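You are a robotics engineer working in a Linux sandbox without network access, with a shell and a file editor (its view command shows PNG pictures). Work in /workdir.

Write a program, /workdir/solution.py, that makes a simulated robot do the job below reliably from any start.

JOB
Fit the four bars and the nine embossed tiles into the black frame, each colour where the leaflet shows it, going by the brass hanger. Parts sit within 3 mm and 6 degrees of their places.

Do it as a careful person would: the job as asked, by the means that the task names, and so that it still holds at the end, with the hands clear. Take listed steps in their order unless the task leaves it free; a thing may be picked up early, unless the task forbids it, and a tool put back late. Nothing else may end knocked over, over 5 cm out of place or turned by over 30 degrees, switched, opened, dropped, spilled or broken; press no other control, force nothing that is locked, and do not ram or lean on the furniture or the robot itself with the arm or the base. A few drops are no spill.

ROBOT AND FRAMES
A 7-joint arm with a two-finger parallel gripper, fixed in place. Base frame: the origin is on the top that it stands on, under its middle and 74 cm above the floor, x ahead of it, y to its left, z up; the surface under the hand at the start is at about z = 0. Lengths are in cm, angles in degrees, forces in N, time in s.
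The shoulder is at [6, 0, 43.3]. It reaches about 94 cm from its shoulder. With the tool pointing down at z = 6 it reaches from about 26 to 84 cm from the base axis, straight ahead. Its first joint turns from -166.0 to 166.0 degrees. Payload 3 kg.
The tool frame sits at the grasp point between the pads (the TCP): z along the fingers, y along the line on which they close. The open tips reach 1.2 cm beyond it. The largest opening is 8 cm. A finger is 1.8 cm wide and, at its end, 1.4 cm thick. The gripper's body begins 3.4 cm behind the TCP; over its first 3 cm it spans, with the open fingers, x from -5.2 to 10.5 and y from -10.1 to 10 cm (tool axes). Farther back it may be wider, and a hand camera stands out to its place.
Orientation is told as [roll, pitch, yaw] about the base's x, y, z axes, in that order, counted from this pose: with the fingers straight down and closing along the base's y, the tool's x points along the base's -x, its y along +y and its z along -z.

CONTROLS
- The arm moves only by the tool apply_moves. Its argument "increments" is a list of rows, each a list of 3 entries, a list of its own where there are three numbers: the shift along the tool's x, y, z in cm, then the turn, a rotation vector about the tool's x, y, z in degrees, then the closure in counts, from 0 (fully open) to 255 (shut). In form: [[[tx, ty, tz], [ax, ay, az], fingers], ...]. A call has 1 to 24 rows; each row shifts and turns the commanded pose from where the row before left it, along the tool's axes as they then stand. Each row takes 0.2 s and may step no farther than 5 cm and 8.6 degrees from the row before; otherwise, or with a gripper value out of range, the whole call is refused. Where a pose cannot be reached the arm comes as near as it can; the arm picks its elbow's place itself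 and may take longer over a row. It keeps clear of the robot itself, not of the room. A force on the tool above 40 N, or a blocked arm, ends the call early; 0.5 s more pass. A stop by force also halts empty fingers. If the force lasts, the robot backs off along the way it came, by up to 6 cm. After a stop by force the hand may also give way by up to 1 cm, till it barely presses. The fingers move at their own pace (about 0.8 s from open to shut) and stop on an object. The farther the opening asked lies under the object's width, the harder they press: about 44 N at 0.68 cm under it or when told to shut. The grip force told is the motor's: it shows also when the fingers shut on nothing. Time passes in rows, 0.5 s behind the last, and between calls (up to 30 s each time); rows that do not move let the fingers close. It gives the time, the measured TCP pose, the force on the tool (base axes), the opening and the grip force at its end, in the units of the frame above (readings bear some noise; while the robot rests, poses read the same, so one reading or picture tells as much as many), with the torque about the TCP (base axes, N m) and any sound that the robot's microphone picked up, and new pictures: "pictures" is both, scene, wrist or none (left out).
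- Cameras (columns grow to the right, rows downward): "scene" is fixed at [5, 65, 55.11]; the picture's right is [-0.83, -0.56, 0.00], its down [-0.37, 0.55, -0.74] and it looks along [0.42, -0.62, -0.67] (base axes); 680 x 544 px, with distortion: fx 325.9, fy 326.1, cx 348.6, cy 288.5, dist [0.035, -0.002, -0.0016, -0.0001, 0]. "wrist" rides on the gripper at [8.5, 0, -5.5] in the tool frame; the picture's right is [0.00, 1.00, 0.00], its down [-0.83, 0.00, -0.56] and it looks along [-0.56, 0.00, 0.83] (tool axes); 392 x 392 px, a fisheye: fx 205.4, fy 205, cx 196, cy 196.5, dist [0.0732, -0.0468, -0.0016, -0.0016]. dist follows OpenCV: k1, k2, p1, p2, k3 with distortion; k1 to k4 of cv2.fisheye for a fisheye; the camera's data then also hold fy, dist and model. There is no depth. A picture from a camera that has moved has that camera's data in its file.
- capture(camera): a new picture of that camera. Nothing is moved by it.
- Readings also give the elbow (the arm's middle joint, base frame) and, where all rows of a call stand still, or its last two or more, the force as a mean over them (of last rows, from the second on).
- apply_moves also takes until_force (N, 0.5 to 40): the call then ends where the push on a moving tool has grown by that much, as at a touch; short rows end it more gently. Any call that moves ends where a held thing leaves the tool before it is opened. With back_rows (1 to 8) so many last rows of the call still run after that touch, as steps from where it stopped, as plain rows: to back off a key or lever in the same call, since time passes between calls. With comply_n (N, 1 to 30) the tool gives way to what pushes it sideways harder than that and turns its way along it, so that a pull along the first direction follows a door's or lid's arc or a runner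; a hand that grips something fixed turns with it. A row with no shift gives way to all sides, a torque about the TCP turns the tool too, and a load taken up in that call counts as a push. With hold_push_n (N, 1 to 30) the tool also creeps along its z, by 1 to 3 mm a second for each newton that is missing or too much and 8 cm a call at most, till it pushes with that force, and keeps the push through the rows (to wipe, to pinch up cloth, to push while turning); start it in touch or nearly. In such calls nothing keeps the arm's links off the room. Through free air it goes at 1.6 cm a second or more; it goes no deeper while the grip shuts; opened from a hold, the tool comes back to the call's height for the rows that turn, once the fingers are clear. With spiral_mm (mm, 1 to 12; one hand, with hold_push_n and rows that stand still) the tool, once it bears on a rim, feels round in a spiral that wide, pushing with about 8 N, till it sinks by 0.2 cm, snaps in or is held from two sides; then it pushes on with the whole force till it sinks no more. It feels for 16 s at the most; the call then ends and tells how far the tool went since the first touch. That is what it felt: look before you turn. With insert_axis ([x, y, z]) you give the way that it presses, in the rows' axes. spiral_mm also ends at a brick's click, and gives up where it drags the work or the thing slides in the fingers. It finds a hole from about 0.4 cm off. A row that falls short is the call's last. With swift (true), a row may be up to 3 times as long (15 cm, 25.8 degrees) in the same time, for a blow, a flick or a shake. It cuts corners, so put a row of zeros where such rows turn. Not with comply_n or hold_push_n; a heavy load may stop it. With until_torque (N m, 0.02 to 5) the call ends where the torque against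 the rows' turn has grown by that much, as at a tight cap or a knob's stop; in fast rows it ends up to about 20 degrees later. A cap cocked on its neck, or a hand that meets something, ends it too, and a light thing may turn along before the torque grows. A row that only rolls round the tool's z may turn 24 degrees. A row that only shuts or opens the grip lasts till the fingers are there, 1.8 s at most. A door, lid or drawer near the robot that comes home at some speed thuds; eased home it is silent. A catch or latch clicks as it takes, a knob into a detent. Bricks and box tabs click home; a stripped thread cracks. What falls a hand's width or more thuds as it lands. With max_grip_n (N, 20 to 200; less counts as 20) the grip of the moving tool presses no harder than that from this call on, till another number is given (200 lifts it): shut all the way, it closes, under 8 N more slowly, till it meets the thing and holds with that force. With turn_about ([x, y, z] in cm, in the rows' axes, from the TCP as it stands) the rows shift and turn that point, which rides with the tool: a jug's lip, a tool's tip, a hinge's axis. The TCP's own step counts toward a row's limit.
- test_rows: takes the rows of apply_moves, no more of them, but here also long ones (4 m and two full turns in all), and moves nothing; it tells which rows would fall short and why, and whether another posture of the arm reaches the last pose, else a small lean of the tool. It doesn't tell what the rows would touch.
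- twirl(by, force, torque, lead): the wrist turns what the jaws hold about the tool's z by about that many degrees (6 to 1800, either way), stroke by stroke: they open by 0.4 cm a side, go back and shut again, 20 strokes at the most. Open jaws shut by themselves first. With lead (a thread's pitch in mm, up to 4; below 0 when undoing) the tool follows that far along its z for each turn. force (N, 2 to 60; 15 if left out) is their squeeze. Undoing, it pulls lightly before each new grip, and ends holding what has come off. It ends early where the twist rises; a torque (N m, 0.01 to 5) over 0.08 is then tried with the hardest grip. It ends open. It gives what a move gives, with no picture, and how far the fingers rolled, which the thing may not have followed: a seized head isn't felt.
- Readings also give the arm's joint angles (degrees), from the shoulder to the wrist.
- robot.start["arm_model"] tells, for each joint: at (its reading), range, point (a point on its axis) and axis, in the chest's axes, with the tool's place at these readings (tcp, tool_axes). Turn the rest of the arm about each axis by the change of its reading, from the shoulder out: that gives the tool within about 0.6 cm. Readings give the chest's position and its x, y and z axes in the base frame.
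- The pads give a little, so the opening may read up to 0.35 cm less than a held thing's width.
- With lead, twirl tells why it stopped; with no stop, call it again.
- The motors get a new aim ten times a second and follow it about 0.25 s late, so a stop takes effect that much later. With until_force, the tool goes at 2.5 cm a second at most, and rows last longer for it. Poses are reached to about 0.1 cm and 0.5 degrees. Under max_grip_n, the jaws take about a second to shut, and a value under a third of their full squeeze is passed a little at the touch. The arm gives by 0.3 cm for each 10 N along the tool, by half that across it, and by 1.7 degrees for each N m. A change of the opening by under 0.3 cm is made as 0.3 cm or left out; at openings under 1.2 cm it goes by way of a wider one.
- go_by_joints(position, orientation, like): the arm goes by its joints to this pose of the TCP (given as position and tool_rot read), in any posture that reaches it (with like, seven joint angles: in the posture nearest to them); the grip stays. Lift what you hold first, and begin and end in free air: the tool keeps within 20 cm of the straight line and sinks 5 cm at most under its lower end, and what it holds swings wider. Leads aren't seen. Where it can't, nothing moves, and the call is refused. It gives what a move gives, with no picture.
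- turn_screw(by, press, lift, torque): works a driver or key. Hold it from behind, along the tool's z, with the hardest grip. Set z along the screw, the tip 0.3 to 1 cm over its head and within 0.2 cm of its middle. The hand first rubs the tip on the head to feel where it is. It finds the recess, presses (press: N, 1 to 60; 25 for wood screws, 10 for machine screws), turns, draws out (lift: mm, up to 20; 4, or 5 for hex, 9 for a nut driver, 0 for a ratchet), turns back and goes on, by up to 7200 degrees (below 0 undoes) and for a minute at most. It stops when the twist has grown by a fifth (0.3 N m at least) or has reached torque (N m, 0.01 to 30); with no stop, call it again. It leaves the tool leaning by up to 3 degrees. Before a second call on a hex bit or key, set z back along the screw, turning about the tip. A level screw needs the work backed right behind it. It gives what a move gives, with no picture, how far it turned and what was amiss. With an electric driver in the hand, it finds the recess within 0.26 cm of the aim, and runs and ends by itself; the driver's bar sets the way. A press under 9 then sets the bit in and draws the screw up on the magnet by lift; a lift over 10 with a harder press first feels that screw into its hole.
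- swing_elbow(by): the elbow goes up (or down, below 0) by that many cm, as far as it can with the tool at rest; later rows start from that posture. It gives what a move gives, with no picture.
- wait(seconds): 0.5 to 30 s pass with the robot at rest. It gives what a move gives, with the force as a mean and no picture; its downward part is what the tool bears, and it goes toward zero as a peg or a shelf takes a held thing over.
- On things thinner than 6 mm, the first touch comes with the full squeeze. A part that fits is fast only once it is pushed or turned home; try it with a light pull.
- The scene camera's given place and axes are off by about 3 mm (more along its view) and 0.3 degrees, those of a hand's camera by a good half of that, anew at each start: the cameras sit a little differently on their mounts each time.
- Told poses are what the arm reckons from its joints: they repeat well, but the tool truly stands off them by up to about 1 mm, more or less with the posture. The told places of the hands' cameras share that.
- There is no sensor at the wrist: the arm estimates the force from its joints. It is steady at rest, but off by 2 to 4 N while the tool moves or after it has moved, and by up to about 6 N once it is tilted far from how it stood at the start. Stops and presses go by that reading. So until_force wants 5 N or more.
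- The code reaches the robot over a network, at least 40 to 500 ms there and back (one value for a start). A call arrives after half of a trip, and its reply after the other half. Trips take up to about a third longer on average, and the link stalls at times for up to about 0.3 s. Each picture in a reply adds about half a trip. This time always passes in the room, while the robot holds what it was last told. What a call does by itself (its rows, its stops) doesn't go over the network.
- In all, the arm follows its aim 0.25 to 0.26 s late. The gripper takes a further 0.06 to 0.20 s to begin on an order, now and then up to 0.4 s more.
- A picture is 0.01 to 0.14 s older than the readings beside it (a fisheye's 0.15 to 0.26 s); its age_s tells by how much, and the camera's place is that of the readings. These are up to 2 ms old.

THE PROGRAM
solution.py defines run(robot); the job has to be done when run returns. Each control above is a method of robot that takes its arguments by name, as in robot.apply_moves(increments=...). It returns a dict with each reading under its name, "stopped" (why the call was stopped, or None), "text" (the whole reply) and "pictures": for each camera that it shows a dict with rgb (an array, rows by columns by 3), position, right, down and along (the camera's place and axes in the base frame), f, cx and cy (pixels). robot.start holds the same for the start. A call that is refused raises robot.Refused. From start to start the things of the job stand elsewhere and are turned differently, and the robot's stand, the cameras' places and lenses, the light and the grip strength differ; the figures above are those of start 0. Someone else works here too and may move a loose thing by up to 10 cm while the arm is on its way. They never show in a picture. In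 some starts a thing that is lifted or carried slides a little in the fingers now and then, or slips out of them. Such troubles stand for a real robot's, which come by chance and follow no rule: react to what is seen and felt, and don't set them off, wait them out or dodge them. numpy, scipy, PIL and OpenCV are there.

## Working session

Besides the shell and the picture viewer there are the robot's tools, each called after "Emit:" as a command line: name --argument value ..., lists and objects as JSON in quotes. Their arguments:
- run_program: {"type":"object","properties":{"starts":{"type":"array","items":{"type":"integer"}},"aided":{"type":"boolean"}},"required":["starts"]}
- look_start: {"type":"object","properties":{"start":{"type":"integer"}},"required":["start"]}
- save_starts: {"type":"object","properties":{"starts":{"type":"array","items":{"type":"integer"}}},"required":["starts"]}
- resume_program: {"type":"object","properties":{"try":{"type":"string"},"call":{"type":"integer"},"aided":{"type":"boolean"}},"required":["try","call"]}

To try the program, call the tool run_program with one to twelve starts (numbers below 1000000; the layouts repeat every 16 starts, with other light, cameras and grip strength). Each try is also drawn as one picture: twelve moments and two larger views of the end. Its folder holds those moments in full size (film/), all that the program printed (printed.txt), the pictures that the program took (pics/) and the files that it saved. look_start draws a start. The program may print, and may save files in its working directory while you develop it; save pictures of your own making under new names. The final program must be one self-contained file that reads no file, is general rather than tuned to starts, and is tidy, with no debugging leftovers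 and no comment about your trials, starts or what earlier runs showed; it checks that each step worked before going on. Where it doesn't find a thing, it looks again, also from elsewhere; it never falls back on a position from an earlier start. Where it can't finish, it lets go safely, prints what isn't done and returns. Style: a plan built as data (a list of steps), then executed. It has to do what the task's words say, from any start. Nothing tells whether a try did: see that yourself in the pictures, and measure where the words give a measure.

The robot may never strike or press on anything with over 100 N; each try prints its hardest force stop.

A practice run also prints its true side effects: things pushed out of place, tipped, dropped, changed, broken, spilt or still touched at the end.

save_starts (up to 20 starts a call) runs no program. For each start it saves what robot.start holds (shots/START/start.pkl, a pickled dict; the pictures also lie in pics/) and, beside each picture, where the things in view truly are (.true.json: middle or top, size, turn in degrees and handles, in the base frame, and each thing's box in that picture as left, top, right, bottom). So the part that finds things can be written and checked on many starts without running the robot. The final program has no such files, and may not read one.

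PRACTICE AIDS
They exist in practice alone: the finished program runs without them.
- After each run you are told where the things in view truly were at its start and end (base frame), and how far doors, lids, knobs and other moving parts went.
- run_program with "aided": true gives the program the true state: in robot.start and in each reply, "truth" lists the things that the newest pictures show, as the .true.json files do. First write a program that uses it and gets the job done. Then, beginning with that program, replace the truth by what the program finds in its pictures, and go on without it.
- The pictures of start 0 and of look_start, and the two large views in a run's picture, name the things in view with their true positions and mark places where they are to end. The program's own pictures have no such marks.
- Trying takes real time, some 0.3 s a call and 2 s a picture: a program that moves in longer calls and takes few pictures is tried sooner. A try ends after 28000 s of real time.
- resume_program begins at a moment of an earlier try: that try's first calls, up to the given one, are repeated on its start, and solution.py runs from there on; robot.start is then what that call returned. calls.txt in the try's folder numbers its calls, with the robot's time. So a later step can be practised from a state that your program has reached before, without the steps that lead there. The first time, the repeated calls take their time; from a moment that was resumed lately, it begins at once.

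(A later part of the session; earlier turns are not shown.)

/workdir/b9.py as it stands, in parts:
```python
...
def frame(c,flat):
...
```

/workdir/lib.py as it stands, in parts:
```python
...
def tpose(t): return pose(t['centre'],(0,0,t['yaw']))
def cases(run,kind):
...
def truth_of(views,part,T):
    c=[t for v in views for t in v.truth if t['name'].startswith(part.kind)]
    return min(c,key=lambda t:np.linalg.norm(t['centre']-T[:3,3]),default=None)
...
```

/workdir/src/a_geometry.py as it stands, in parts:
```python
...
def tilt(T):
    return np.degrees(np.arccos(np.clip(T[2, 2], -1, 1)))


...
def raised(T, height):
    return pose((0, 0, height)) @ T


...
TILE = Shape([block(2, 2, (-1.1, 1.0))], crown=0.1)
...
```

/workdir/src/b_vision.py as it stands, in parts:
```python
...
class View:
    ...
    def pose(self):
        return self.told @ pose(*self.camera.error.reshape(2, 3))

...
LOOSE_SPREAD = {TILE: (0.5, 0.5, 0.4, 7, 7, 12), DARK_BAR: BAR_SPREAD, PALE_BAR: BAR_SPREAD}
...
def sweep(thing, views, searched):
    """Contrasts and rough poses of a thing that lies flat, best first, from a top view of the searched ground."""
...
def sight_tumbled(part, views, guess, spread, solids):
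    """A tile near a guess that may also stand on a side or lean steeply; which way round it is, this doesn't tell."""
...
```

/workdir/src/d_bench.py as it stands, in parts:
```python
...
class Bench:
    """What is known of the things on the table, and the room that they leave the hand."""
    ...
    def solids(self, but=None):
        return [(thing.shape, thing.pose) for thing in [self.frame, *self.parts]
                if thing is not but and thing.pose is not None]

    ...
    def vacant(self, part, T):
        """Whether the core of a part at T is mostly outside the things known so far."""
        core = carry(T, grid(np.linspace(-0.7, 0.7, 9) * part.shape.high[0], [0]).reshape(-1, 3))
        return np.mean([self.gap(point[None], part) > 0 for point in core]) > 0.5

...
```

```bash
cd /workdir && sed -n 1,260p src/e_job.py
```

```text
# ---------------------------------------------------------------- skills

class Job:
    def __init__(self, robot):
        self.camera, self.bench = Camera(), Bench()
        self.arm = Arm(robot, self.bench.room)
        self.held = self.grip = self.origin = None
        self.unchecked = None       # a part that was let go in the frame and not yet seen or felt to sit home
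        self.shaken = False         # something has gone wrong since the last survey
        self.layout = None
        self.overview, self.surveys = [], 0
        self.shunned = []       # grasps that were tried in vain

    # ------------------------------------------------------------ getting about

    @property
    def hand(self):
        return (self.held.width, self.held, self.grip) if self.held else (max(self.arm.opening, self.arm.asked),)

    def go(self, *stops, **options):
        if not self.arm.move(*stops, **options):
            raise Failed(self.arm.reading["stopped"] or "the arm fell short")

    def look(self, *stops):
        self.go(*stops, rest=3, picture=True)
        return View(self.camera, self.arm.reading["pictures"]["wrist"], self.arm.tool, self.arm.opening)

    def look_round(self, T, height, back):
        """Close pictures of a place from as many of four sides as the hand can get to."""
        routes = (self.any_route(tool_pose((*T[:2, 3], height), yaw) @ pose((back, 0, 0)))
                  for yaw in azimuth(T) + np.array([-70, 5, 80, 155]))
        return [self.look(*stops) for stops in routes if stops]

    def route(self, goal, hand=None, before=(), after=(), slack=0.0, arm=None):
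        """Stops that lead clear of everything to the goal, in reach with those before and after; or None."""
        arm = arm or self.arm
        routes = itertools.islice(self.bench.routes([arm.aim, *before][-1], goal, *(hand or self.hand)), 5)
        return next((stops for stops in routes if arm.reaches([*before, *stops, *after], slack)), None)

    def any_route(self, goal):
        """Stops that lead to the goal, if need be with less margin or after unfolding the arm; or None."""
        stops = self.route(goal) or self.route(goal, slack=0.7)
        if stops is None:
            self.unfold()
        return stops or self.route(goal, slack=0.7)

    def sure_route(self, goal):
        stops = self.any_route(goal)
        if stops is None:
            raise Failed("no clear way for the hand")
        return stops

    def swing(self, goals, swivel=0):
        """Takes the hand up to one of the goals in free air and the arm into a plain posture; tells whether it did."""
        arm = self.arm

        def passable(T):
            return self.bench.spare(T, *self.hand, margins=SWINGING) >= least

        for rise in (0, 2, 2, 2):
            stops = [raised(arm.aim, rise)]
            if rise and not (arm.aim[2, 3] < 16 and self.bench.clear([arm.aim, *stops], *self.hand, margins=LEAST)
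                             and arm.move(*stops, step=1)):
                break
            least = min(self.bench.spare(arm.aim, *self.hand, margins=SWINGING) - 0.1, 0)
            if any(arm.swing(T, swivel, passable) for T in goals):
                note("unfolded", rise, swivel, offsets(arm.aim @ TOOL_DOWN).round(), np.round(arm.posture))  # dev
                return True
        note("not unfolded", np.round(arm.posture))  # dev
        return False

    def unfold(self, near=None):
        """Swings the hand upright over the middle of the table, about as far to the side as it is, or as a pose is."""
        near = self.arm.aim if near is None else near
        y = np.clip(near[1, 3], self.bench.ends[0] + 28, self.bench.ends[1] - 28)
        return self.swing([tool_pose((x, y, z), yaw) for x, z in ((38, 19), (37, 24), (33, 17))
                           for yaw in (np.clip(yaw_and_lean(near)[0], -45, 180), 60, 0)])

    def take_stance(self, T, swivel):
        return self.swing([T], swivel) or any(self.unfold(near) and self.swing([T], swivel) for near in (None, T))

    def back_off(self):
        """Lets go and draws the hand up."""
        if self.arm.asked == 0 and self.arm.opening > 0.5:
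            self.arm.grip(min(self.arm.opening + 0.8, FULL_OPENING))
        self.held = self.grip = None
        self.arm.move(backed(self.arm.aim, max(8 - self.arm.aim[2, 3], 0)), step=2)

    # ------------------------------------------------------------ looking

    def take_stock(self):
        """Looks over the whole table and finds the leaflet, the frame and the loose parts."""
        self.survey()
        leaflet = self.bench.leaflet
        if leaflet.pose is None:
            self.camera.balance(self.overview)
            self.bench.ends = table_ends(self.overview)
            note("ends", self.bench.ends)  # dev
        found = find_leaflet(leaflet, self.overview)
        leaflet.pose = leaflet.pose if found is None else found
        if leaflet.pose is None:
            raise Failed("the leaflet is not in sight")
        self.find_frame()
        self.find_parts()

    def survey(self):
        """Pictures of the whole table from above; each survey takes them from other places than the last."""
        shift, yaw = ((0, 0), (-6, 20), (6, -20))[self.surveys % 3]
        self.surveys += 1
        right, left = self.bench.ends
        places = [tool_pose((x, np.clip(y + shift, right + 17, left - 17), 25), yaw, 12)
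                  for x, y in ((35, -8), (35, 12), (32, 34), (28, 54))]
        if self.arm.aim[1, 3] > 23:
            places.reverse()
        self.arm.asked = FULL_OPENING
        if self.bench.leaflet.pose is None:
            self.go(raised(self.arm.aim, max(29 - self.arm.aim[2, 3], 1)))
            self.overview = [self.look(place) for place in places]
        else:
            self.overview = [self.look(*self.sure_route(place)) for place in places]

    def find_frame(self):
        """Finds the frame in the survey; where it is new there, studies it for its hanger and the camera's error."""
        bench, frame = self.bench, self.bench.frame
        guesses = [guess for _, guess in sweep(frame, self.overview, bench.open_ground)[:3]]
        if frame.pose is not None:
            guesses = [frame.pose] + [frame.turned_like(guess, frame.pose) for guess in guesses]
        fits = [fit_edges(FRAME_WALLS, guess, self.overview, guess, FRAME_SPREAD, (), (5, 3, 2), bench.fitted)
                for guess in guesses]
        T, support = max(fits, key=lambda fit: fit[1], default=(None, 0))
        note("frame in survey", np.array([fit[1] for fit in fits]))  # dev
        if support < 0.6:
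            raise Failed("the frame is not in sight")
        if bench.hanger_seen and apart(T, frame.pose) < 0.6 and abs(wrap(heading(T) - heading(frame.pose))) < 3:
            return
        bench.hanger_seen = False
        bench.put_frame(T)
        views = self.look_round(T, 11, -2.5)
        if len(views) < 2:
            raise Failed("the frame can't be seen from all round")
        T, support = fit_edges(FRAME_WALLS, T, views, moved_to(levelled(T), z=0), FRAME_SPREAD, (),
                               (8, 5, 3, 2, 1.5), bench.fitted, (0.2,) * 3 + (0.25,) * 3)
        turn = hanger_turn(T, views)
        note("frame", len(views), offsets(T), support, self.camera.error)  # dev
        if support < 0.72 or turn is None:
            raise Failed("the frame's hanger is not in sight")
        bench.hanger_seen = True
        bench.put_frame(T @ turn)

    def find_parts(self):
        """Finds the loose parts in the survey, those of plain colours first."""
        bench = self.bench
        loose = sorted((part for part in bench.parts if part.slot is None), key=lambda part: part.kind not in HUES)
        for part in loose:
            part.pose = None
        rough = {}
        record('survey', views=self.overview, frame=bench.frame.pose, leaflet=bench.leaflet.pose, slots=[p.slot for p in bench.parts])  # dev
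        for part in loose:
            if part.kind not in rough:
                rough[part.kind] = sweep(part, self.overview, bench.open_ground)
            lift = 1.05 if part.shape is TILE else 0        # it may lie on fitted tiles
            guesses = ((contrast, T) for contrast, T in rough[part.kind] if bench.vacant(part, raised(T, lift)))
            sightings = []
            for contrast, guess in itertools.islice(guesses, 4):
                seen = sight_lying(part, self.overview, guess, np.array(LOOSE_SPREAD[part.shape]), bench.solids())
                if bench.vacant(part, seen.pose) and contrast * seen.grade > (0.1 if part.shape is TILE else 0.06):
                    sightings.append(Sighting(seen.pose, contrast * seen.grade))
            part.pose = best_of(sightings).pose
            note(part.name, part.pose is not None and offsets(part.pose), np.array([f.grade for f in sightings]))  # dev

    def read_leaflet(self):
        T = self.bench.leaflet.pose
        for ahead, aside, pitch in ((-6, -15, -10), (-8, -12, 0), (-4, -18, -15)):
            stops = self.any_route(levelled(T) @ tool_pose((ahead, aside, 17.5), 0, pitch))
            self.layout = stops and read_leaflet(T, self.look(*stops))
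            if self.layout:
                return
        raise Failed("the leaflet can't be read")

    def see_frame(self, view):
        """Brings the frame's pose up to date from a close picture."""
        frame, fitted = self.bench.frame, self.bench.fitted
        flat = moved_to(levelled(frame.pose), z=0)
        loose = [(part.shape, part.pose) for part in self.bench.parts if part.slot is None and part.pose is not None]
        record('frame', view=view, flat=flat, solids=self.bench.solids(frame))  # dev
        fits = [fit_edges(FRAME_WALLS, flat, [view], flat, FRAME_SPREAD, loose, reaches, fitted)
                for reaches in ((3, 2, 1.5), (7, 5, 3, 2, 1.5))]
        if all(support < 0.85 for _, support in fits):      # it may have been nudged
            fits += [fit_edges(FRAME_WALLS, start, [view], flat, FRAME_SPREAD, loose, (4, 3, 2, 1.5), fitted)
                     for start in flat @ pose(0.45 * np.array([(1, 0, 0), (-1, 0, 0), (0, 1, 0), (0, -1, 0)]))]
        T, support = max(fits, key=lambda fit: fit[1])
        note("  frame", offsets(inverse(frame.pose) @ T), support)  # dev
        if support < 0.66:
            raise Failed("the frame is not where it was")
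        self.bench.put_frame(T)

    def see_grip(self, view):
        """Measures how the part lies in the fingers."""
        part, solids = self.held, self.bench.solids(self.held)
        model = Thing("grey", TILE) if part.kind == "silver" else part      # held, its face mirrors the dark hand
        guess, spread = view.tool @ self.grip, np.array(HELD_SPREAD)
        record('grip', view=view, part=part, guess=guess, solids=solids)  # dev
        sightings = [sight(model, [view], guess, guess, spread * (0.3, 1, 0.3, 1, 0.3, 1), solids)]
        for wider, favour in ((1, 0.85), ((2.5, 1, 2, 1, 2.5, 1), 0.75)):      # it may have slid, a little or a lot
            slid = sight_near(model, [view], guess, spread * wider, solids)
            oddness = np.sum((offsets(inverse(guess) @ slid.pose)[::2] / (1.5, 1.5, 20)) ** 2)
            sightings.append(Sighting(slid.pose, favour * slid.grade / (1 + oddness ** 2)))
        seen = best_of(sightings)
        note("  grip", offsets(inverse(guess) @ seen.pose), np.array([s.grade for s in sightings]))  # dev
        if seen.grade < 0.12:
            raise Failed(f"the {part.name} is not seen in the fingers")
        part.pose, self.grip = seen.pose, inverse(view.tool) @ seen.pose

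    def looks_seated(self, part, view):
        """Whether a fitted part plainly sits home, and not with an edge caught on a wall."""
        place, solids = self.bench.frame.pose @ part.slot, self.bench.solids(part)
        record('seat', view=view, part=part, place=place, solids=solids)  # dev
        T, support = fit_edges(part.shape, place, [view], place, SEATED_SPREAD, solids, (4, 3, 2, 1.5))
        off = inverse(place) @ T
        highest = carry(off, part.shape.corners)[:, 2].max() - part.shape.high[2]
        seated = support > 0.5 and np.abs(off[:2, 3]).max() < 0.27
        note("  seat", part.name, offsets(off), support, highest)  # dev
        if part.shape is not TILE:
            return seated and highest < 0.45
        home = sight(part, [view], place, place, np.multiply(SEATED_SPREAD, (1, 1, 0.1, 0.2, 0.2, 1)), solids)
        spread = np.multiply(SEATED_SPREAD, (1.5, 1.5, 0.2, 0.7, 0.7, 1))
        caught = best_of(sight(part, [view], guess, guess, spread, solids)
                         for guess in (place @ turn @ ON_EDGE for turn in part.turns))
        note("  home or caught", home.grade, caught.grade)  # dev
        return seated and highest < 0.3 and caught.grade < 0.85 * home.grade

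    # ------------------------------------------------------------ handling

    def approach(self, arm, part, way, known):
        """The stops up to a part, if the arm can follow them and the whole transfer after them; else None."""
        lift, release = lifted(part, way.grasp, way.grip), raised(way.goal, way.drop) @ inverse(way.grip)
        key = np.r_[arm.posture, way.grasp.ravel()].tobytes()
        if key not in known:
            known[key] = self.route(backed(way.grasp, LOOK_BACK), (max(self.arm.opening, way.opening),),
                                    after=[way.grasp, lift], arm=arm)
        return known[key] and self.route(hovering(part, way.goal, way.grip), (part.width, part, way.grip), [
            *known[key], way.grasp, lift], [release, backed(release, LOOK_AFTER)], arm=arm) and known[key]

    def choose(self, part, goals):
        """The best way to bring a part to one of the goals, and the stops up to the part; or None twice.

        Where the joints are the hindrance, the arm swings into a better posture for it."""
        arm, known, stances, swings = self.arm, {}, {}, 0
        tolls = {None: 2 * arm.twisted, **SWING_TOLLS}
        ways = itertools.islice(transfers(self.bench, part, goals, arm.aim, self.shunned), 240)
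        streams = itertools.tee(ways, len(tolls))
        options = [zip(stream, itertools.repeat(swivel)) for stream, swivel in zip(streams, tolls)]
        for way, swivel in heapq.merge(*options, key=lambda option: option[0].cost + tolls[option[1]]):
            if swivel is not None:
                key = way.grasp.tobytes(), swivel
                if key not in stances:
                    ready = ready_pose(self.bench, way.grasp)
                    stances[key] = ready is not None and arm.imagined(ready, swivel)
                if swings > 3 or not stances[key] or not self.approach(stances[key], part, way, known):
```

```bash
cd /workdir && sed -n 260,490p src/e_job.py; cat src/f_plan.py src/g_run.py; cat dev_head.py dev_tail.py dev_tumble.py dev_drop.py
```

```text
                if swings > 3 or not stances[key] or not self.approach(stances[key], part, way, known):
                    continue
                swings += 1
                self.take_stance(stances[key].aim, swivel)
                stances[key] = None
            if stops := self.approach(arm, part, way, known):
                return way, stops
        return None, None

    def pick(self, part, goals):
        """Takes a part in a way that suits one of the goals and gives that goal; None if there is no such way."""
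        arm, bench = self.arm, self.bench
        for _ in range(4):
            way, approach = self.choose(part, goals())
            if way is None:
                return None
            note(part.name, offsets(way.hold @ TOOL_DOWN), way.opening, way.drop, arm.reading["time_s"])  # dev
            self.shunned.append(way.grasp)
            arm.asked = way.opening
            view = self.look(*approach)
            self.shunned.pop()
            spread = np.multiply(LOOSE_SPREAD[part.shape], (0.6, 0.6, 0.6, 0.8, 0.8, 0.6))
            record('close', view=view, part=part, guess=way.source, solids=bench.solids(part))  # dev
            seen = (sight_near if part.tumbled else sight_lying)(part, [view], way.source, spread, bench.solids(part))
            note("  seen", offsets(inverse(way.source) @ seen.pose), tilt(seen.pose), seen.grade, np.round(arm.reading["joint angles"]))  # dev
            if seen.grade < 0.2 or apart(seen.pose, way.source) > 1.2:
                raise Failed(f"the {part.name} is not where it was")
            part.pose = self.origin = seen.pose
            grasp = seen.pose @ way.hold
            lift = lifted(part, grasp, way.grip)
            if (bench.clear([arm.aim, backed(grasp, 3.5), grasp], way.opening, margins=LEAST)
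                    and arm.reaches([grasp, lift], 1.0)):
                break
        else:
            return None
        self.shunned.append(grasp)
        self.go(backed(grasp, 3.5))
        if not arm.move(grasp, step=0.5, until_force=8) and apart(arm.tool, grasp) > 0.35:
            raise Failed(f"the fingers met something on their way to the {part.name}")
        arm.grip(0)
        if not arm.holds(part):
            raise Failed(f"the fingers missed the {part.name}")
        self.shunned.pop()
        self.held, self.grip, part.pose = part, inverse(arm.aim) @ grasp @ way.grip, None
        self.go(lift, step=1.5)
        return way.goal

    def shift(self, part, slope=None):
        """Moves a loose part to free ground, where it is easier to take and in no one's way; tells whether it did.

        With a slope, it is let go with its face so far off level."""
        def goals():
            spots = self.bench.free_spots(part, part.pose, self.overview)
            return [T for spot in spots[:30:4] for T in tipped(part, spot, slope)] if slope else spots[:9:4]

        note("staging", part.name, slope)  # dev
        spot = self.pick(part, goals)
        if spot is not None:
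            self.set_down([spot])
        return spot is not None

    def insert(self, slot):
        """Eases the held part into its place in the frame and lets go."""
        arm, part, bench = self.arm, self.held, self.bench
        aside = pose((2.2 if part.shape is DARK_BAR else 0, 0, 0))      # so that its end shows against the floor
        for attempt in range(4):
            view = self.look(*self.sure_route(hovering(part, bench.frame.pose @ slot @ aside, self.grip)))
            self.see_grip(view)
            self.see_frame(view)
            goal = bench.frame.pose @ slot
            drop = (lowest_drop(bench, part, goal, self.grip, np.arange(0.1, 1.05, 0.1), RELEASING)
                    or lowest_drop(bench, part, goal, self.grip, [1.0], LEAST))
            if drop is None:
                raise Failed(f"the {part.name} lies askew in the fingers")
            went_in = self.ease_in(goal, drop, attempt)
            if not arm.holds(part):
                raise Failed(f"the {part.name} has left the fingers")
            if went_in:
                arm.grip(release_opening(part))
                self.held = self.grip = None
                part.slot, part.pose, self.unchecked = slot, goal, part
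                return
            self.go(raised(arm.aim, 1.5), step=0.7)
        raise Failed(f"the {part.name} does not go in")

    def ease_in(self, goal, drop, attempt):
        """One try to get the held part down to where it is let go; each try leads with another corner."""
        arm, part = self.arm, self.held
        push = np.array([1, 1]) * (-1 if part.shape is TILE else 1)      # bars and tiles nudge the frame opposite ways
        corners = sorted(itertools.product((1, -1), repeat=2), key=lambda corner: -push @ goal[:2, :2] @ corner)
        for corner in corners[attempt:] + corners[:attempt]:
            stops = [T @ inverse(self.grip) for T in entry(part, goal, corner)]
            stops = [moved_to(stops[0], z=arm.aim[2, 3] + 0.2), *stops]
            if (self.bench.clear([arm.aim, *stops], part.width, part, least=-0.05, margins=LEAST)
                    and arm.reaches(stops, 1.2)):
                break
        else:
            corner = None  # dev
            stops = [raised(goal, RIM - FLOOR + height) @ inverse(self.grip) for height in (1, 0.3)]
        self.go(*stops[:2], step=1)
        if not all(arm.move(stop, step=0.15, turn=3, until_force=12) for stop in stops[2:]):
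            note("  entry stopped", corner, np.array(arm.reading["wrist_force"]))  # dev
            return False
        bottom = moved_to(stops[-1], z=(raised(goal, drop) @ inverse(self.grip))[2, 3])
        for sways in ((), (0, -0.12, 0.12, -0.2, 0.2, 0)):
            arm.move(*[raised(arm.aim, -0.12) @ pose((sway, 0, 0)) for sway in sways], step=0.05)
            arm.move(bottom, step=0.15, until_force=5)
            left = arm.tool[2, 3] - bottom[2, 3]
            note("  in", corner, drop, left, np.array(arm.reading["wrist_force"]))  # dev
            if left < (0.15 if part.shape is TILE else 0.3):
                return True
            if not arm.holds(part):
                break
        return False

    def set_down(self, spots):
        """Puts the held part down on the first of the spots that the hand can get to."""
        arm, part = self.arm, self.held
        now, floor = arm.aim @ self.grip, -0.3
        for goal in [part.turned_like(spot, now) @ turn for turn in part.turns for spot in spots]:
            drop = lowest_drop(self.bench, part, goal, self.grip, (0.05, 0.3, 0.5), LEAST)
            stops = drop and self.route(hovering(part, goal, self.grip), after=[goal @ inverse(self.grip)], slack=0.5)
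            if stops:
                self.go(*stops)
                floor = part.underside(goal) + drop - 0.3
                break
        note("set down", offsets(arm.aim @ self.grip))  # dev
        arm.move(raised(arm.aim, floor - part.underside(arm.aim @ self.grip)), step=0.3, until_force=5)
        part.pose = arm.tool @ self.grip
        self.back_off()

    def let_go(self):
        """Puts down what the fingers still hold, on free ground or where it came from, and draws the hand up."""
        part = self.held
        if part:
            self.arm.move(rest=3)
            if self.arm.holds(part):
                self.arm.move(lifted(part, self.arm.aim, self.grip), step=1.5)
            if self.arm.holds(part):
                self.set_down([*self.bench.free_spots(part, self.arm.aim, self.overview)[:12:3], self.origin])
        self.back_off()

    def feels_seated(self, part, slot):
        """Presses a part down with the shut fingers and tells whether its top is then as high as it should be."""
        arm = self.arm
        for shift in (0,) if part.shape is TILE else (-PITCH, PITCH):
            top = self.bench.frame.pose @ slot @ pose((shift, 0, part.shape.high[2]))
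            tips = (top @ tool_pose((0, 0, 0), yaw, pitch) for pitch in (0, 15, -15) for yaw in range(0, 360, 90))
            arm.asked = 0
            for tip in tips:
                touch = backed(tip, 0.8)
                stops = self.bench.spare(touch, 0, part) > 0 and self.route(backed(tip, 5.5), after=[touch], slack=0.7)
                if stops:
                    break
            else:
                raise Failed(f"the {part.name} can't be reached")
            self.go(*stops, rest=3)
            arm.move(backed(tip, 0.6), step=0.2, until_force=10)
            proud = carry(arm.tool, grid([-0.95, 0.95], [0], 1.2))[..., 2].min() - top[2, 3]
            note("  press", part.name, proud)  # dev
            self.back_off()
            if abs(proud) > 0.3:
                return False
        return True

    def confirm(self, part, views):
        """Makes sure, by sight or else by touch, that a fitted part sits home; if not, it counts as loose again."""
        if not any(self.looks_seated(part, view) for view in views) and not self.feels_seated(part, part.slot):
            part.slot = None
            raise Failed(f"the {part.name} does not sit in its place")
        self.unchecked = None

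    # ------------------------------------------------------------ the steps

    def fit(self, kind, slot):
        """Fits a part of this kind at this pose in the frame's axes."""
        bench = self.bench
        for part in bench.fitted:
            if apart(part.slot, slot) < 0.5:
                if part is self.unchecked:
                    self.confirm(part, [])
                return
        parts = [part for part in bench.parts if part.kind == kind and part.slot is None and part.pose is not None]
        if not parts:
            raise Failed("the part is not in sight")
        place = bench.frame.pose @ slot
        part = min(parts, key=lambda part: apart(part.pose, place))
        off = np.abs(offsets(inverse(place) @ part.turned_like(part.pose, place)))
        if (off < (0.5, 0.5, 0.5, 12, 12, 7)).all() and self.feels_seated(part, slot):      # it fell into its place
            part.slot, part.pose = slot, place
            return
        movable = [part, *bench.neighbours(part)[:2]]
        while (goal := self.pick(part, lambda: [bench.frame.pose @ slot])) is None:
            shifted = next((other for other in movable if self.shift(other)), None)
            if shifted is None:
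                self.shunned.clear()
                raise Failed(f"there is no way to take the {part.name}")
            movable = [] if shifted is part else [other for other in movable if other is not shifted]
        self.insert(inverse(bench.frame.pose) @ goal)
        self.shunned.clear()
        view = self.look(backed(self.arm.aim, LOOK_AFTER))
        self.see_frame(view)
        self.confirm(part, [view])

    def inspect(self):
        """Checks from two sides that every tile still sits in its place."""
        T, views = self.bench.frame.pose, []
        self.arm.asked = FULL_OPENING
        for yaw in azimuth(T) + np.array([0, 90]):
            views.append(self.look(*self.sure_route(tool_pose((*T[:2, 3], 12), yaw) @ pose((-2.5, 0, 0)))))
            self.see_frame(views[-1])
        for part in self.bench.parts:
            if part.shape is TILE and part.slot is not None:
                self.confirm(part, views)

    def recover(self):
        self.let_go()
        self.take_stock()
        self.shaken = False

    def retire(self):
        """Leaves the hand empty and well clear of everything."""
        self.let_go()
        if self.arm.aim[2, 3] < 18 and not self.unfold():
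            raise Failed("no clear way for the hand")

# ---------------------------------------------------------------- the plan

@dataclass
class Step:
    name: str
    skill: Callable         # a method of Job; it raises Failed unless it has seen or felt that it worked
    details: tuple = ()
    vital: bool = True      # the later steps can't be done without it


OPENING = [Step("look over the table", Job.take_stock), Step("read the leaflet", Job.read_leaflet)]
CLOSING = [Step("clear the hand", Job.retire)]


def building_plan(colours, pale_towards_hanger):
    """The leaflet's order: dark bars, pale bars, then the tiles row by row from the hanger's side.

    The places are in the frame's axes, whose x points to the hanger."""
    yaw = 0 if pale_towards_hanger else 90
    plan = [Step(f"fit the {which} {kind} bar", Job.fit, (kind, spin(turn) @ pose((0, side * PITCH / 2, FLOOR + 0.6))))
            for kind, turn in (("dark", yaw - 90), ("pale", yaw)) for which, side in (("first", 1), ("second", -1))]
    for row, column in itertools.product((1, 0, -1), (1, -1, 0)):
        colour, slot = colours[row, column], pose((PITCH * row, PITCH * column, FLOOR + 1.1))
        plan.append(Step(f"fit the {colour} tile", Job.fit, (colour, slot), vital=False))
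    return plan


def attempt(job, step, tries=6):
    """Does a step; after a mishap the hand is freed and the table looked over before anything else is tried."""
    for _ in range(tries):
        try:
            if job.shaken:
                job.recover()
            step.skill(job, *step.details)
            return True
        except (Failed, job.arm.robot.Refused, ValueError) as trouble:
            if not isinstance(trouble, Failed): import traceback; print('CRASH', traceback.format_exc())  # dev
            print(f"Trouble at '{step.name}': {trouble}")
            job.shaken = True
    return False


def execute(job, plan):
    """Does the steps in their order and gives those that are left undone."""
    undone = []
    for number, step in enumerate(plan):
        if not attempt(job, step):
            if step.vital:
                return undone + plan[number:]
            undone.append(step)
    return undone


def run(robot):
    job = Job(robot)
    undone = execute(job, OPENING)
    if not undone:
        plan = building_plan(*job.layout) + [Step("check the panel", Job.inspect, vital=False)]
        for _ in range(2):
            undone = execute(job, plan)
            if all(part.slot is not None for part in job.bench.parts):
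                break
    job.shaken = False
    undone += execute(job, CLOSING)
    missing = [part.name for part in job.bench.parts if part.slot is None]
    if undone:
        print("Not done:", ", ".join(step.name for step in undone))
    if missing:
        print("Not in the frame:", ", ".join(missing))
    if not undone and not missing:
        print("All four bars and nine tiles sit in the frame.")
def note(*a):
    import numpy as np
    with np.printoptions(precision=2, suppress=True, linewidth=200):
        print('   ', *[round(float(x), 2) if isinstance(x, (float, np.floating)) else x for x in a])


RECORDS = []


def record(kind, **k):
    """Keeps the inputs of a vision step for offline replay."""
    def plain(v):
        if isinstance(v, View): return ('view', v.told, v.camera.white, v.camera.error)
        if isinstance(v, Thing): return ('thing', v.kind, plain(v.shape))
        if isinstance(v, Shape): return ('shape', next(n for n, s in globals().items() if s is v))
        if isinstance(v, (list, tuple)): return [plain(x) for x in v]
        return v
    RECORDS.append((kind, {n: plain(v) for n, v in k.items()}))


DEBUG = []


class _Log:
    def __init__(s, robot):
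        s._r = robot; s.seen = set(); s.start = robot.start; s.Refused = robot.Refused; s.log = [('start', {}, robot.start)]
    def __getattr__(s, name):
        f = getattr(s._r, name)
        def call(**kw):
            try:
                out = f(**kw)
            except s.Refused as e:
                s.log.append((name, kw, 'refused ' + str(e))); print('      !!', len(s.log) - 1, name, 'refused', e); raise
            s.log.append((name, kw, out))
            extra = [l for l in out['text'].split('\n') if l.split(':')[0] not in ('time_s', 'position', 'tool_rot', 'wrist_force', 'moment', 'opening', 'gripper_force', 'joint angles', 'elbow', 'chest position', 'chest axes', 'every row is in reach', 'taken', 'mean force', "joints allow a turn about the tool's z of") and not (l.startswith("hardest") and l in s.seen)]; s.seen.update(extra)
            extra = [l for l in extra if not l.startswith("stops so far")]
            if extra: print('      ##', len(s.log) - 1, name, ' | '.join(extra)[:130])
            return out
        return call
_run = run
def run(robot):
    import pickle, sys, traceback, builtins
    log = _Log(robot); lines = []; g = globals()
    def _print(*a):
        lines.append(f'{len(log.log) - 1:4d} ' + ' '.join(str(x) for x in a))
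    g['print'] = _print
    try:
        _run(log)
    except Exception:
        _print('CRASH', traceback.format_exc())
    finally:
        pickle.dump(log.log, open('log.pkl', 'wb')); pickle.dump(RECORDS, open('records.pkl', 'wb')); open('notes.txt', 'w').write('\n'.join(lines) + '\n')
        builtins.print('\n'.join(l[:150] if 'CRASH' not in l else l[-700:] for l in lines if l[5] != ' ' or 'press' in l or 'staging' in l or 'unfolded' in l)[-900:])


# dev: tumble tiles and record look-rounds
def _run(robot):
    job = Job(robot); execute(job, OPENING); b = job.bench
    def truth(part, views_reading):
        return [t for t in views_reading.get('truth', []) if t['name'].startswith(part.kind)]
    def round_(part, tag):
        job.arm.asked = FULL_OPENING
        views = job.look_round(moved_to(part.pose, x=max(part.pose[0, 3], 31)), 9, 2)
        t = truth(part, job.arm.reading)
        record('round', views=views, part=part, guess=part.pose, solids=b.solids(part), tag=tag)
        note('ROUND', part.kind, tag, len(views), offsets(part.pose), t and (t[0]['centre'], t[0]['yaw'], t[0]['tilt']))
        return t[0]
    def settle(part, slope, t):
        z = part.pose[:3, 2]; yaw = np.degrees(np.arctan2(z[1], z[0]))
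        part.pose = pose(t['centre'], (0, 0, yaw)) @ pose(turn=(0, slope, 0))
    rng = np.random.default_rng(int(abs(robot.start['position'][1]) * 100))
    kinds = ['silver'] + list(rng.permutation(['red', 'orange', 'blue', 'yellow', 'purple']))[:3]
    execute(job, building_plan(*job.layout)[:4]); job.survey()
    kinds += [max((p for p in b.parts if p.kind in ('pink', 'green', 'teal')), key=lambda p: radii(p.pose[:3, 3])).kind]
    keep = Thing.tumbled
    for kind in kinds:
        part = next(p for p in b.parts if p.kind == kind)
        try:
            if radii(part.pose[:3, 3]) < 22 or tilt(part.pose) > 3:
                job.shift(part)
            if kind in kinds[::2]: round_(part, 'up')
            Thing.tumbled = property(lambda self: True)
            ok = job.shift(part, 68)
            if not ok: note('NO WAY', kind, 72); continue
            t = round_(part, 'standing'); settle(part, 90, t)
            if kind in kinds[:4:2] or kind == kinds[1]:
                ok = job.shift(part, 140)
                if not ok: note('NO WAY', kind, 140); continue
                t = round_(part, 'down'); settle(part, 180, t)
        except Failed as e:
            print('Trouble', kind, e); job.let_go()
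        finally:
            Thing.tumbled = keep
    job.survey()
    record('tumbled survey', views=job.overview, solids=b.solids(), frame=b.frame.pose, leaflet=b.leaflet.pose)
    job.retire()


_insert, _ease, _done, _rng = Job.insert, Job.ease_in, set(), np.random.default_rng()
def _drop_insert(self, slot):
    key = tuple(slot[:3, 3].round())
    if key not in _done and _rng.random() < 0.0:
        _done.add(key); part = self.held
        for _ in range(5):
            off = pose((*_rng.normal(0, 1.6, 2), 0), (0, 0, _rng.normal(0, 10)))
            stops = self.route(hovering(part, self.bench.frame.pose @ slot @ off, self.grip))
            if stops:
                self.go(*stops); note('DROP', part.name, offsets(off)); self.arm.grip(part.width + 1); self.arm.grip(0); break
    return _insert(self, slot)
def _bad_ease(self, goal, drop, attempt):
    key = tuple((inverse(self.bench.frame.pose) @ goal)[:3, 3].round())
    if key not in _done:
        _done.add(key); a = _rng.uniform(0, 6.3); r = _rng.uniform(.45, .9)
        off = pose((r * np.cos(a), r * np.sin(a), 0)); note('MISPLACE', self.held.name, offsets(off))
        self.go(raised(goal @ off, 2.3) @ inverse(self.grip)); self.arm.move(raised(goal @ off, 1.3) @ inverse(self.grip), step=.2, until_force=5)
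        return True
    return _ease(self, goal, drop, attempt)
Job.insert, Job.ease_in = _drop_insert, _bad_ease
```

```bash
cd /workdir && cat lib.py && cat b22.py && cat both.sh && cat ed.py && ls runs | tail -8
```

```text
import pickle, glob, sys, time
import numpy as np
exec(open('/workdir/dev_head.py').read()); exec(''.join(open(f).read() for f in sorted(glob.glob('/workdir/src/*.py'))))
np.set_printoptions(precision=2, suppress=True, linewidth=200)
def log(r): return pickle.load(open(glob.glob(f'/workdir/runs/{r}')[0]+'/log.pkl','rb'))
def toolof(r):
    T = pose(r["position"]); T[:3, :3] = Rotation.from_euler("xyz", r["tool_rot"], degrees=True).as_matrix(); return T @ TOOL_DOWN
def viewof(cam, r): return View(cam, r['pictures']['wrist'], toolof(r), r['opening'])
def tile_images(ims, cols, out):
    ims=list(ims)
    while len(ims)%cols: ims.append(ims[0]*0)
    cv2.imwrite(out, np.vstack([np.hstack(ims[i:i+cols]) for i in range(0,len(ims),cols)]))
def u8(a):
    a=(np.clip(a,0,1)*255).astype(np.uint8)
    return np.dstack([a]*3) if a.ndim==2 else a[:,:,::-1].copy()
def draw(view, solids, scale=2, crop=None):
    im=cv2.resize(u8(view.raw),None,fx=scale,fy=scale,interpolation=cv2.INTER_CUBIC)
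    for k,(sh,T) in enumerate(solids):
        n,f,a,st=edge_marks(sh,T,view,[s for j,s in enumerate(solids) if j!=k],1.5)
        for p in view.project(carry(T,n)):
            x,y=((p+.5)*scale).astype(int)
            im[max(y-1,0):y+1,max(x-1,0):x+1]=(0,255,0)
    if crop is not None:
        x0,y0,w,h=[int(c*scale) for c in crop]; im=im[y0:y0+h,x0:x0+w]
    return im[::-1,::-1]
def truths(L, calls):
    T=[]
    for i in calls:
        for t in L[i][2].get('truth',[]):
            if t not in T: T.append(t)
    return T
import json
COL=dict(zip(itertools.product((1,0,-1),repeat=2),'red blue yellow green silver pink purple orange teal'.split()))
def true_bench(s):
    TR=[]
    for f in glob.glob(f'/workdir/shots/{s}/pics/*scene*.true.json'):
        j=json.load(open(f)); TR+= j if isinstance(j,list) else j.get('things',j.get('truth'))
    b=Bench()
    for t in TR:
        n=t['name']; c=np.array(t['centre'])
        if n=='tile frame': T=pose(c*(1,1,0),(0,0,t['yaw']+90)); b.frame.pose=T@pose((-.65,0,0))
        elif 'leaflet' in n: b.leaflet.pose=pose(c*(1,1,0),(0,0,t['yaw']+90))@pose((-9.65,0,.55),(0,29.4,0))
        elif 'board' not in n:
            p=next((p for p in b.parts if p.pose is None and n.startswith(p.kind)),None)
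            if p: p.pose=pose(c,(0,0,t['yaw']))
    return b
import re
def setup(run):
    L=log(run); txt=open(glob.glob(f'/workdir/runs/{run}')[0]+'/notes.txt').read()
    m=re.search(r'frame \d \[(.*?)\] \S+ \[(.*?)\]',txt); f=np.array(m[1].split(),float)
    cam=Camera(); pics=[i for i,(n,kw,r) in enumerate(L) if i and isinstance(r,dict) and r.get('pictures')]
    vs=[viewof(cam,L[i][2]) for i in pics[:4]]; cam.balance(vs); cam.error=np.array(m[2].split(),float)
    return L,cam,pose(f[:3],f[3:]),pics
def tpose(t): return pose(t['centre'],(0,0,t['yaw']))
def cases(run,kind):
    L=log(run); pics=[(i,np.array(r['pictures']['wrist']['position']),np.array(r['pictures']['wrist']['along'])) for i,(n,kw,r) in enumerate(L) if i and isinstance(r,dict) and r.get('pictures')]
    at=[0]
    def back(v):
        if isinstance(v,tuple) and v[0]=='view':
            m=[i for i,p,a in pics if abs(p-v[1][:3,3]).max()<1e-6]; i=min(m,key=lambda i:abs(i-at[0])); at[0]=i
            cam=Camera(); cam.white,cam.error=v[2:]; w=viewof(cam,L[i][2]); w.call=i; w.truth=L[i][2].get('truth',[]); return w
        if isinstance(v,tuple) and v[0]=='thing': return Thing(v[1],back(v[2]))
        if isinstance(v,tuple) and v[0]=='shape': return globals()[v[1]]
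        if isinstance(v,list): return [back(x) for x in v]
        return v
    import types
    for k,d in pickle.load(open(f'/workdir/runs/{run}/records.pkl','rb')):
        if k==kind: yield types.SimpleNamespace(run=run,**{n:back(v) for n,v in d.items()})
def truth_of(views,part,T):
    c=[t for v in views for t in v.truth if t['name'].startswith(part.kind)]
    return min(c,key=lambda t:np.linalg.norm(t['centre']-T[:3,3]),default=None)
def miss(T,t,part):
    return np.r_[T[:3,3]-t['centre'],wrap(heading(T)-t['yaw'],90 if part.shape is TILE else 180),tilt(T)-t['tilt']]
from lib import *
runs=sorted(r.split('/')[-1] for r in glob.glob('runs/02[01]_start*'))
k=0
for run in runs:
    for c in cases(run,'round'):
        if not c.views: continue
        k+=1
        if k%2!=int(sys.argv[1]): continue
        t=truth_of(c.views,c.part,c.guess); sol=[tuple(s) for s in c.solids]; t0=time.time()
        rng=np.random.default_rng(k); g=pose(np.r_[np.array(t['centre'])[:2]+rng.normal(0,.5,2),1.9],(0,0,t['yaw']+rng.normal(0,10) if t['tilt']<50 else rng.uniform(0,90)))
        s=sight_tumbled(c.part,c.views,g,np.array(LOOSE_SPREAD[TILE]),sol); S=DEBUG[-1]
        print(run[4:],c.part.kind[:3],len(c.views),t['tilt'],'|',round(tilt(s.pose)),s.pose[:3,3]-t['centre'],'g',np.array([S[0].grade,max(x.grade for x in S[1:7]),max(x.grade for x in S[7:])]),(1000*np.array(embossing(s.pose,c.views,sol))).round(),(1000*np.array(embossing(s.pose@FLIPPED,c.views,sol))).round(),f'{time.time()-t0:.0f}s',flush=True)
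#!/bin/bash
export OMP_NUM_THREADS=1; cd /workdir; s=$1; shift
python3 $s 0 "$@" > o1.txt 2>&1 & python3 $s 1 "$@" > o2.txt 2>&1; wait; cat o1.txt o2.txt
def sub(f,a,b,n=1):
    f='/workdir/src/'+{'a':'a_geometry','b':'b_vision','c':'c_arm','d':'d_bench','e':'e_job','f':'f_plan','g':'g_run'}[f]+'.py' if len(f)==1 else f
    s=open(f).read(); assert s.count(a)>=1,(f,a); assert n==0 or s.count(a)==n,(f,a,s.count(a)); open(f,'w').write(s.replace(a,b))
def cut(f,a,b,new):
    f='/workdir/src/'+{'a':'a_geometry','b':'b_vision','c':'c_arm','d':'d_bench','e':'e_job','f':'f_plan','g':'g_run'}[f]+'.py'
    s=open(f).read(); i=s.index(a); j=s.index(b,i) if b else len(s); open(f,'w').write(s[:i]+new+s[j:])
019_start62
019_start63
020_start11
020_start7
021_start11
021_start13
021_start2
021_start4
```

```bash
cd /workdir && cat > b23.py <<'E'
from lib import *
runs=sorted(r.split('/')[-1] for r in glob.glob('runs/02[01]_start*'))
for k,run in enumerate(runs):
    if k%2!=int(sys.argv[1]): continue
    for c in cases(run,'tumbled survey'):
        b=Bench(); b.frame.pose=c.frame; b.leaflet.pose=c.leaflet
        sol=[tuple(s) for s in c.solids]
        for p,(sh,T) in zip(b.parts,sol[1:]): p.pose=T
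        for p in b.parts[4:]:
            t=truth_of(c.views,p,p.pose)
            if t is None or t['tilt']<50: continue
            keep=p.pose; p.pose=None
            g=[(cn,T) for cn,T in sweep(p,c.views,b.open_ground) if b.vacant(p,raised(T,1.05))][:4]
            print(run[4:],p.kind,t['tilt'],np.array(t['centre']))
            for cn,T in g:
                t0=time.time(); s=sight_tumbled(p,c.views,T,np.array(LOOSE_SPREAD[TILE]),b.solids())
                print('    c %.2f g %.2f prod %.3f'%(cn,s.grade,cn*s.grade),'guess off',(T[:3,3]-t['centre'])[:2],'found',s.pose[:3,3]-t['centre'],round(tilt(s.pose)),b.vacant(p,s.pose),f'{time.time()-t0:.0f}s',flush=True)
            p.pose=keep
E
./both.sh b23.py
```

```text
start11 blue 90 [ 34.  -18.3   2.8]
    c 0.75 g 0.64 prod 0.481 guess off [ 0.5 -0.7] found [ 0.1  -0.06 -0.07] 88 True 9s
start11 red 90 [31.3 48.8  2.8]
    c 0.69 g 0.52 prod 0.360 guess off [ 0.45 -0.05] found [ 0.1   0.   -0.09] 89 True 11s
start11 purple 90 [ 33.9 -18.1   2.8]
Traceback (most recent call last):
  File "/workdir/b23.py", line 10, in <module>
    t=truth_of(c.views,p,p.pose)
  File "/workdir/lib.py", line 71, in truth_of
    return min(c,key=lambda t:np.linalg.norm(t['centre']-T[:3,3]),default=None)
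  File "/workdir/lib.py", line 71, in <lambda>
    return min(c,key=lambda t:np.linalg.norm(t['centre']-T[:3,3]),default=None)
                                                         ~^^^^^^
TypeError: 'NoneType' object is not subscriptable
start7 orange 180 [35.7 56.   1.9]
    c 0.99 g 0.69 prod 0.680 guess off [0.3 0. ] found [ 0.08 -0.05 -0.  ] 0 True 10s
start7 yellow 180 [30.5  0.   1.9]
    c 0.65 g 0.55 prod 0.362 guess off [ 0.   -0.25] found [-0.04 -0.01 -0.  ] 0 True 10s
start7 pink 90 [38.   6.6  2.8]
    c 0.57 g 0.58 prod 0.330 guess off [ 0.5 -0.1] found [-0.01 -0.01 -0.12] 90 True 10s
start13 orange 180 [26.1 36.6  1.9]
    c 0.98 g 0.64 prod 0.622 guess off [ 0.15 -0.1 ] found [-0.06  0.07 -0.  ] 0 True 10s
start13 green 90 [37.8 42.8  2.8]
    c 0.63 g 0.67 prod 0.427 guess off [ 0.7  -0.05] found [ 0.02 -0.03 -0.01] 89 True 10s
start13 purple 90 [32.9 52.   2.8]
    c 0.80 g 0.69 prod 0.548 guess off [0.6 0. ] found [ 0.07 -0.03 -0.09] 90 True 10s
start13 silver 90 [35.8 34.6  2.8]
    c 0.52 g 0.37 prod 0.194 guess off [23.95 26.65] found [22.79 26.77 -0.13] 49 True 6s
    c 0.43 g 0.38 prod 0.161 guess off [0.95 0.4 ] found [-0.01  0.12 -0.1 ] 89 True 8s
    c 0.32 g 0.27 prod 0.086 guess off [ 11.7  -40.35] found [ 13.96 -40.37  -0.02] 49 True 7s
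    c 0.31 g 0.16 prod 0.051 guess off [ 11.95 -36.35] found [ 11.24 -35.72  -0.85] 39 True 8s
start4 orange 90 [37.8 56.6  2.8]
    c 0.61 g 0.35 prod 0.213 guess off [ 0.7 -0.1] found [ 0.16 -0.15 -0.02] 90 True 9s
start4 yellow 90 [37.9 52.9  2.8]
start4 green 90 [37.1 41.5  2.8]
start4 blue 180 [26.1 45.5  1.9]
Traceback (most recent call last):
  File "/workdir/b23.py", line 10, in <module>
    t=truth_of(c.views,p,p.pose)
  File "/workdir/lib.py", line 71, in truth_of
    return min(c,key=lambda t:np.linalg.norm(t['centre']-T[:3,3]),default=None)
  File "/workdir/lib.py", line 71, in <lambda>
    return min(c,key=lambda t:np.linalg.norm(t['centre']-T[:3,3]),default=None)
                                                         ~^^^^^^
TypeError: 'NoneType' object is not subscriptable
```

```bash
cd /workdir && cat > b23.py <<'E'
from lib import *
runs=sorted(r.split('/')[-1] for r in glob.glob('runs/02[01]_start*'))
for k,run in enumerate(runs):
    if k%2!=int(sys.argv[1]): continue
    for c in cases(run,'tumbled survey'):
        b=Bench(); b.frame.pose=c.frame; b.leaflet.pose=c.leaflet
        TR=[]
        for v in c.views: TR+=[t for t in v.truth if t not in TR]
        tt={}
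        for t in TR:
            if 'board' in t['name'] or 'frame' in t['name']: continue
            p=next((p for p in b.parts if p.pose is None and t['name'].startswith(p.kind)),None)
            if p: p.pose=tpose(t); tt[p]=t
        for p in b.parts[4:]:
            t=tt.get(p)
            if t is None or (p.kind!='silver' and (t['tilt']<50 or len(sys.argv)<3)): continue
            keep=p.pose; p.pose=None
            g=[(cn,T) for cn,T in sweep(p,c.views,b.open_ground) if b.vacant(p,raised(T,1.05))][:4]
            print(run[4:],p.kind,t['tilt'],np.array(t['centre']))
            for cn,T in g:
                t0=time.time(); s=sight_tumbled(p,c.views,T,np.array(LOOSE_SPREAD[TILE]),b.solids())
                print('    c %.2f g %.2f prod %.3f'%(cn,s.grade,cn*s.grade),'guess at',T[:2,3],'found',s.pose[:3,3]-t['centre'],round(tilt(s.pose)),b.vacant(p,s.pose),f'{time.time()-t0:.0f}s',flush=True)
            p.pose=keep
E
./both.sh b23.py
```

```text
start11 silver 0 [39.7 35.2  1.9]
    c 0.79 g 0.36 prod 0.286 guess at [40.5  35.25] found [ 0.05 -0.   -0.  ] 0 True 8s
    c 0.42 g 0.07 prod 0.031 guess at [36.75 74.  ] found [-2.8  37.38 -0.89] 55 True 7s
    c 0.34 g 0.06 prod 0.021 guess at [40.75 74.  ] found [ 0.88 37.27 -0.82] 70 True 6s
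    c 0.34 g 0.17 prod 0.056 guess at [60.   62.25] found [19.17 26.42 -0.41] 100 True 6s
start11 silver 90 [31.2 35.1  2.8]
    c 0.36 g 0.26 prod 0.092 guess at [59.75 61.75] found [27.56 25.71 -0.16] 48 True 7s
    c 0.34 g 0.21 prod 0.071 guess at [48.   -5.75] found [ 18.77 -40.79  -0.12] 48 True 7s
    c 0.31 g 0.12 prod 0.038 guess at [48.   -2.75] found [ 16.98 -36.92  -1.14] 44 True 7s
    c 0.30 g 0.13 prod 0.040 guess at [27.5 22. ] found [ -3.54 -13.15  -1.1 ] 0 True 10s
start2 silver 180 [29.9 69.1  1.9]
    c 0.47 g 0.41 prod 0.195 guess at [30.  69.5] found [0.07 0.03 0.  ] 0 True 7s
    c 0.29 g 0.03 prod 0.009 guess at [ 56.  -26.5] found [ 25.74 -94.06  -0.3 ] 110 True 6s
    c 0.29 g 0.19 prod 0.054 guess at [46. 21.] found [ 15.62 -46.78  -0.97] 67 True 8s
    c 0.28 g 0.19 prod 0.054 guess at [46.   24.25] found [ 15.48 -45.45  -0.67] 114 True 8s
start7 silver 0 [42.2 18.8  1.9]
    c 0.74 g 0.55 prod 0.411 guess at [42.5 18.5] found [-0.01 -0.05  0.  ] 0 True 9s
    c 0.34 g 0.19 prod 0.064 guess at [48.  24.5] found [ 6.09  4.3  -2.02] 78 False 8s
    c 0.30 g 0.20 prod 0.062 guess at [36.25 74.5 ] found [-6.2  54.76 -0.79] 56 True 8s
    c 0.29 g 0.17 prod 0.051 guess at [48.   19.75] found [ 6.15  2.94 -2.  ] 102 False 8s
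start13 silver 90 [35.8 34.6  2.8]
    c 0.52 g 0.37 prod 0.194 guess at [59.75 61.25] found [22.79 26.77 -0.13] 49 True 7s
    c 0.43 g 0.38 prod 0.161 guess at [36.75 35.  ] found [-0.01  0.12 -0.1 ] 89 True 8s
    c 0.32 g 0.27 prod 0.086 guess at [47.5  -5.75] found [ 13.96 -40.37  -0.02] 49 True 7s
    c 0.31 g 0.16 prod 0.051 guess at [47.75 -1.75] found [ 11.24 -35.72  -0.85] 39 True 8s
start4 silver 90 [23.5 52.3  2.8]
    c 0.38 g 0.28 prod 0.107 guess at [60.   66.25] found [35.52 13.36 -0.35] 49 True 7s
    c 0.33 g 0.21 prod 0.069 guess at [23.5 53. ] found [-0.01 -0.04 -0.16] 90 True 7s
    c 0.29 g 0.14 prod 0.041 guess at [44.5  4. ] found [ 20.8  -47.82  -2.44] 64 True 8s
    c 0.28 g 0.16 prod 0.045 guess at [44.25  1.25] found [ 21.09 -49.79  -3.08] 66 False 8s
```

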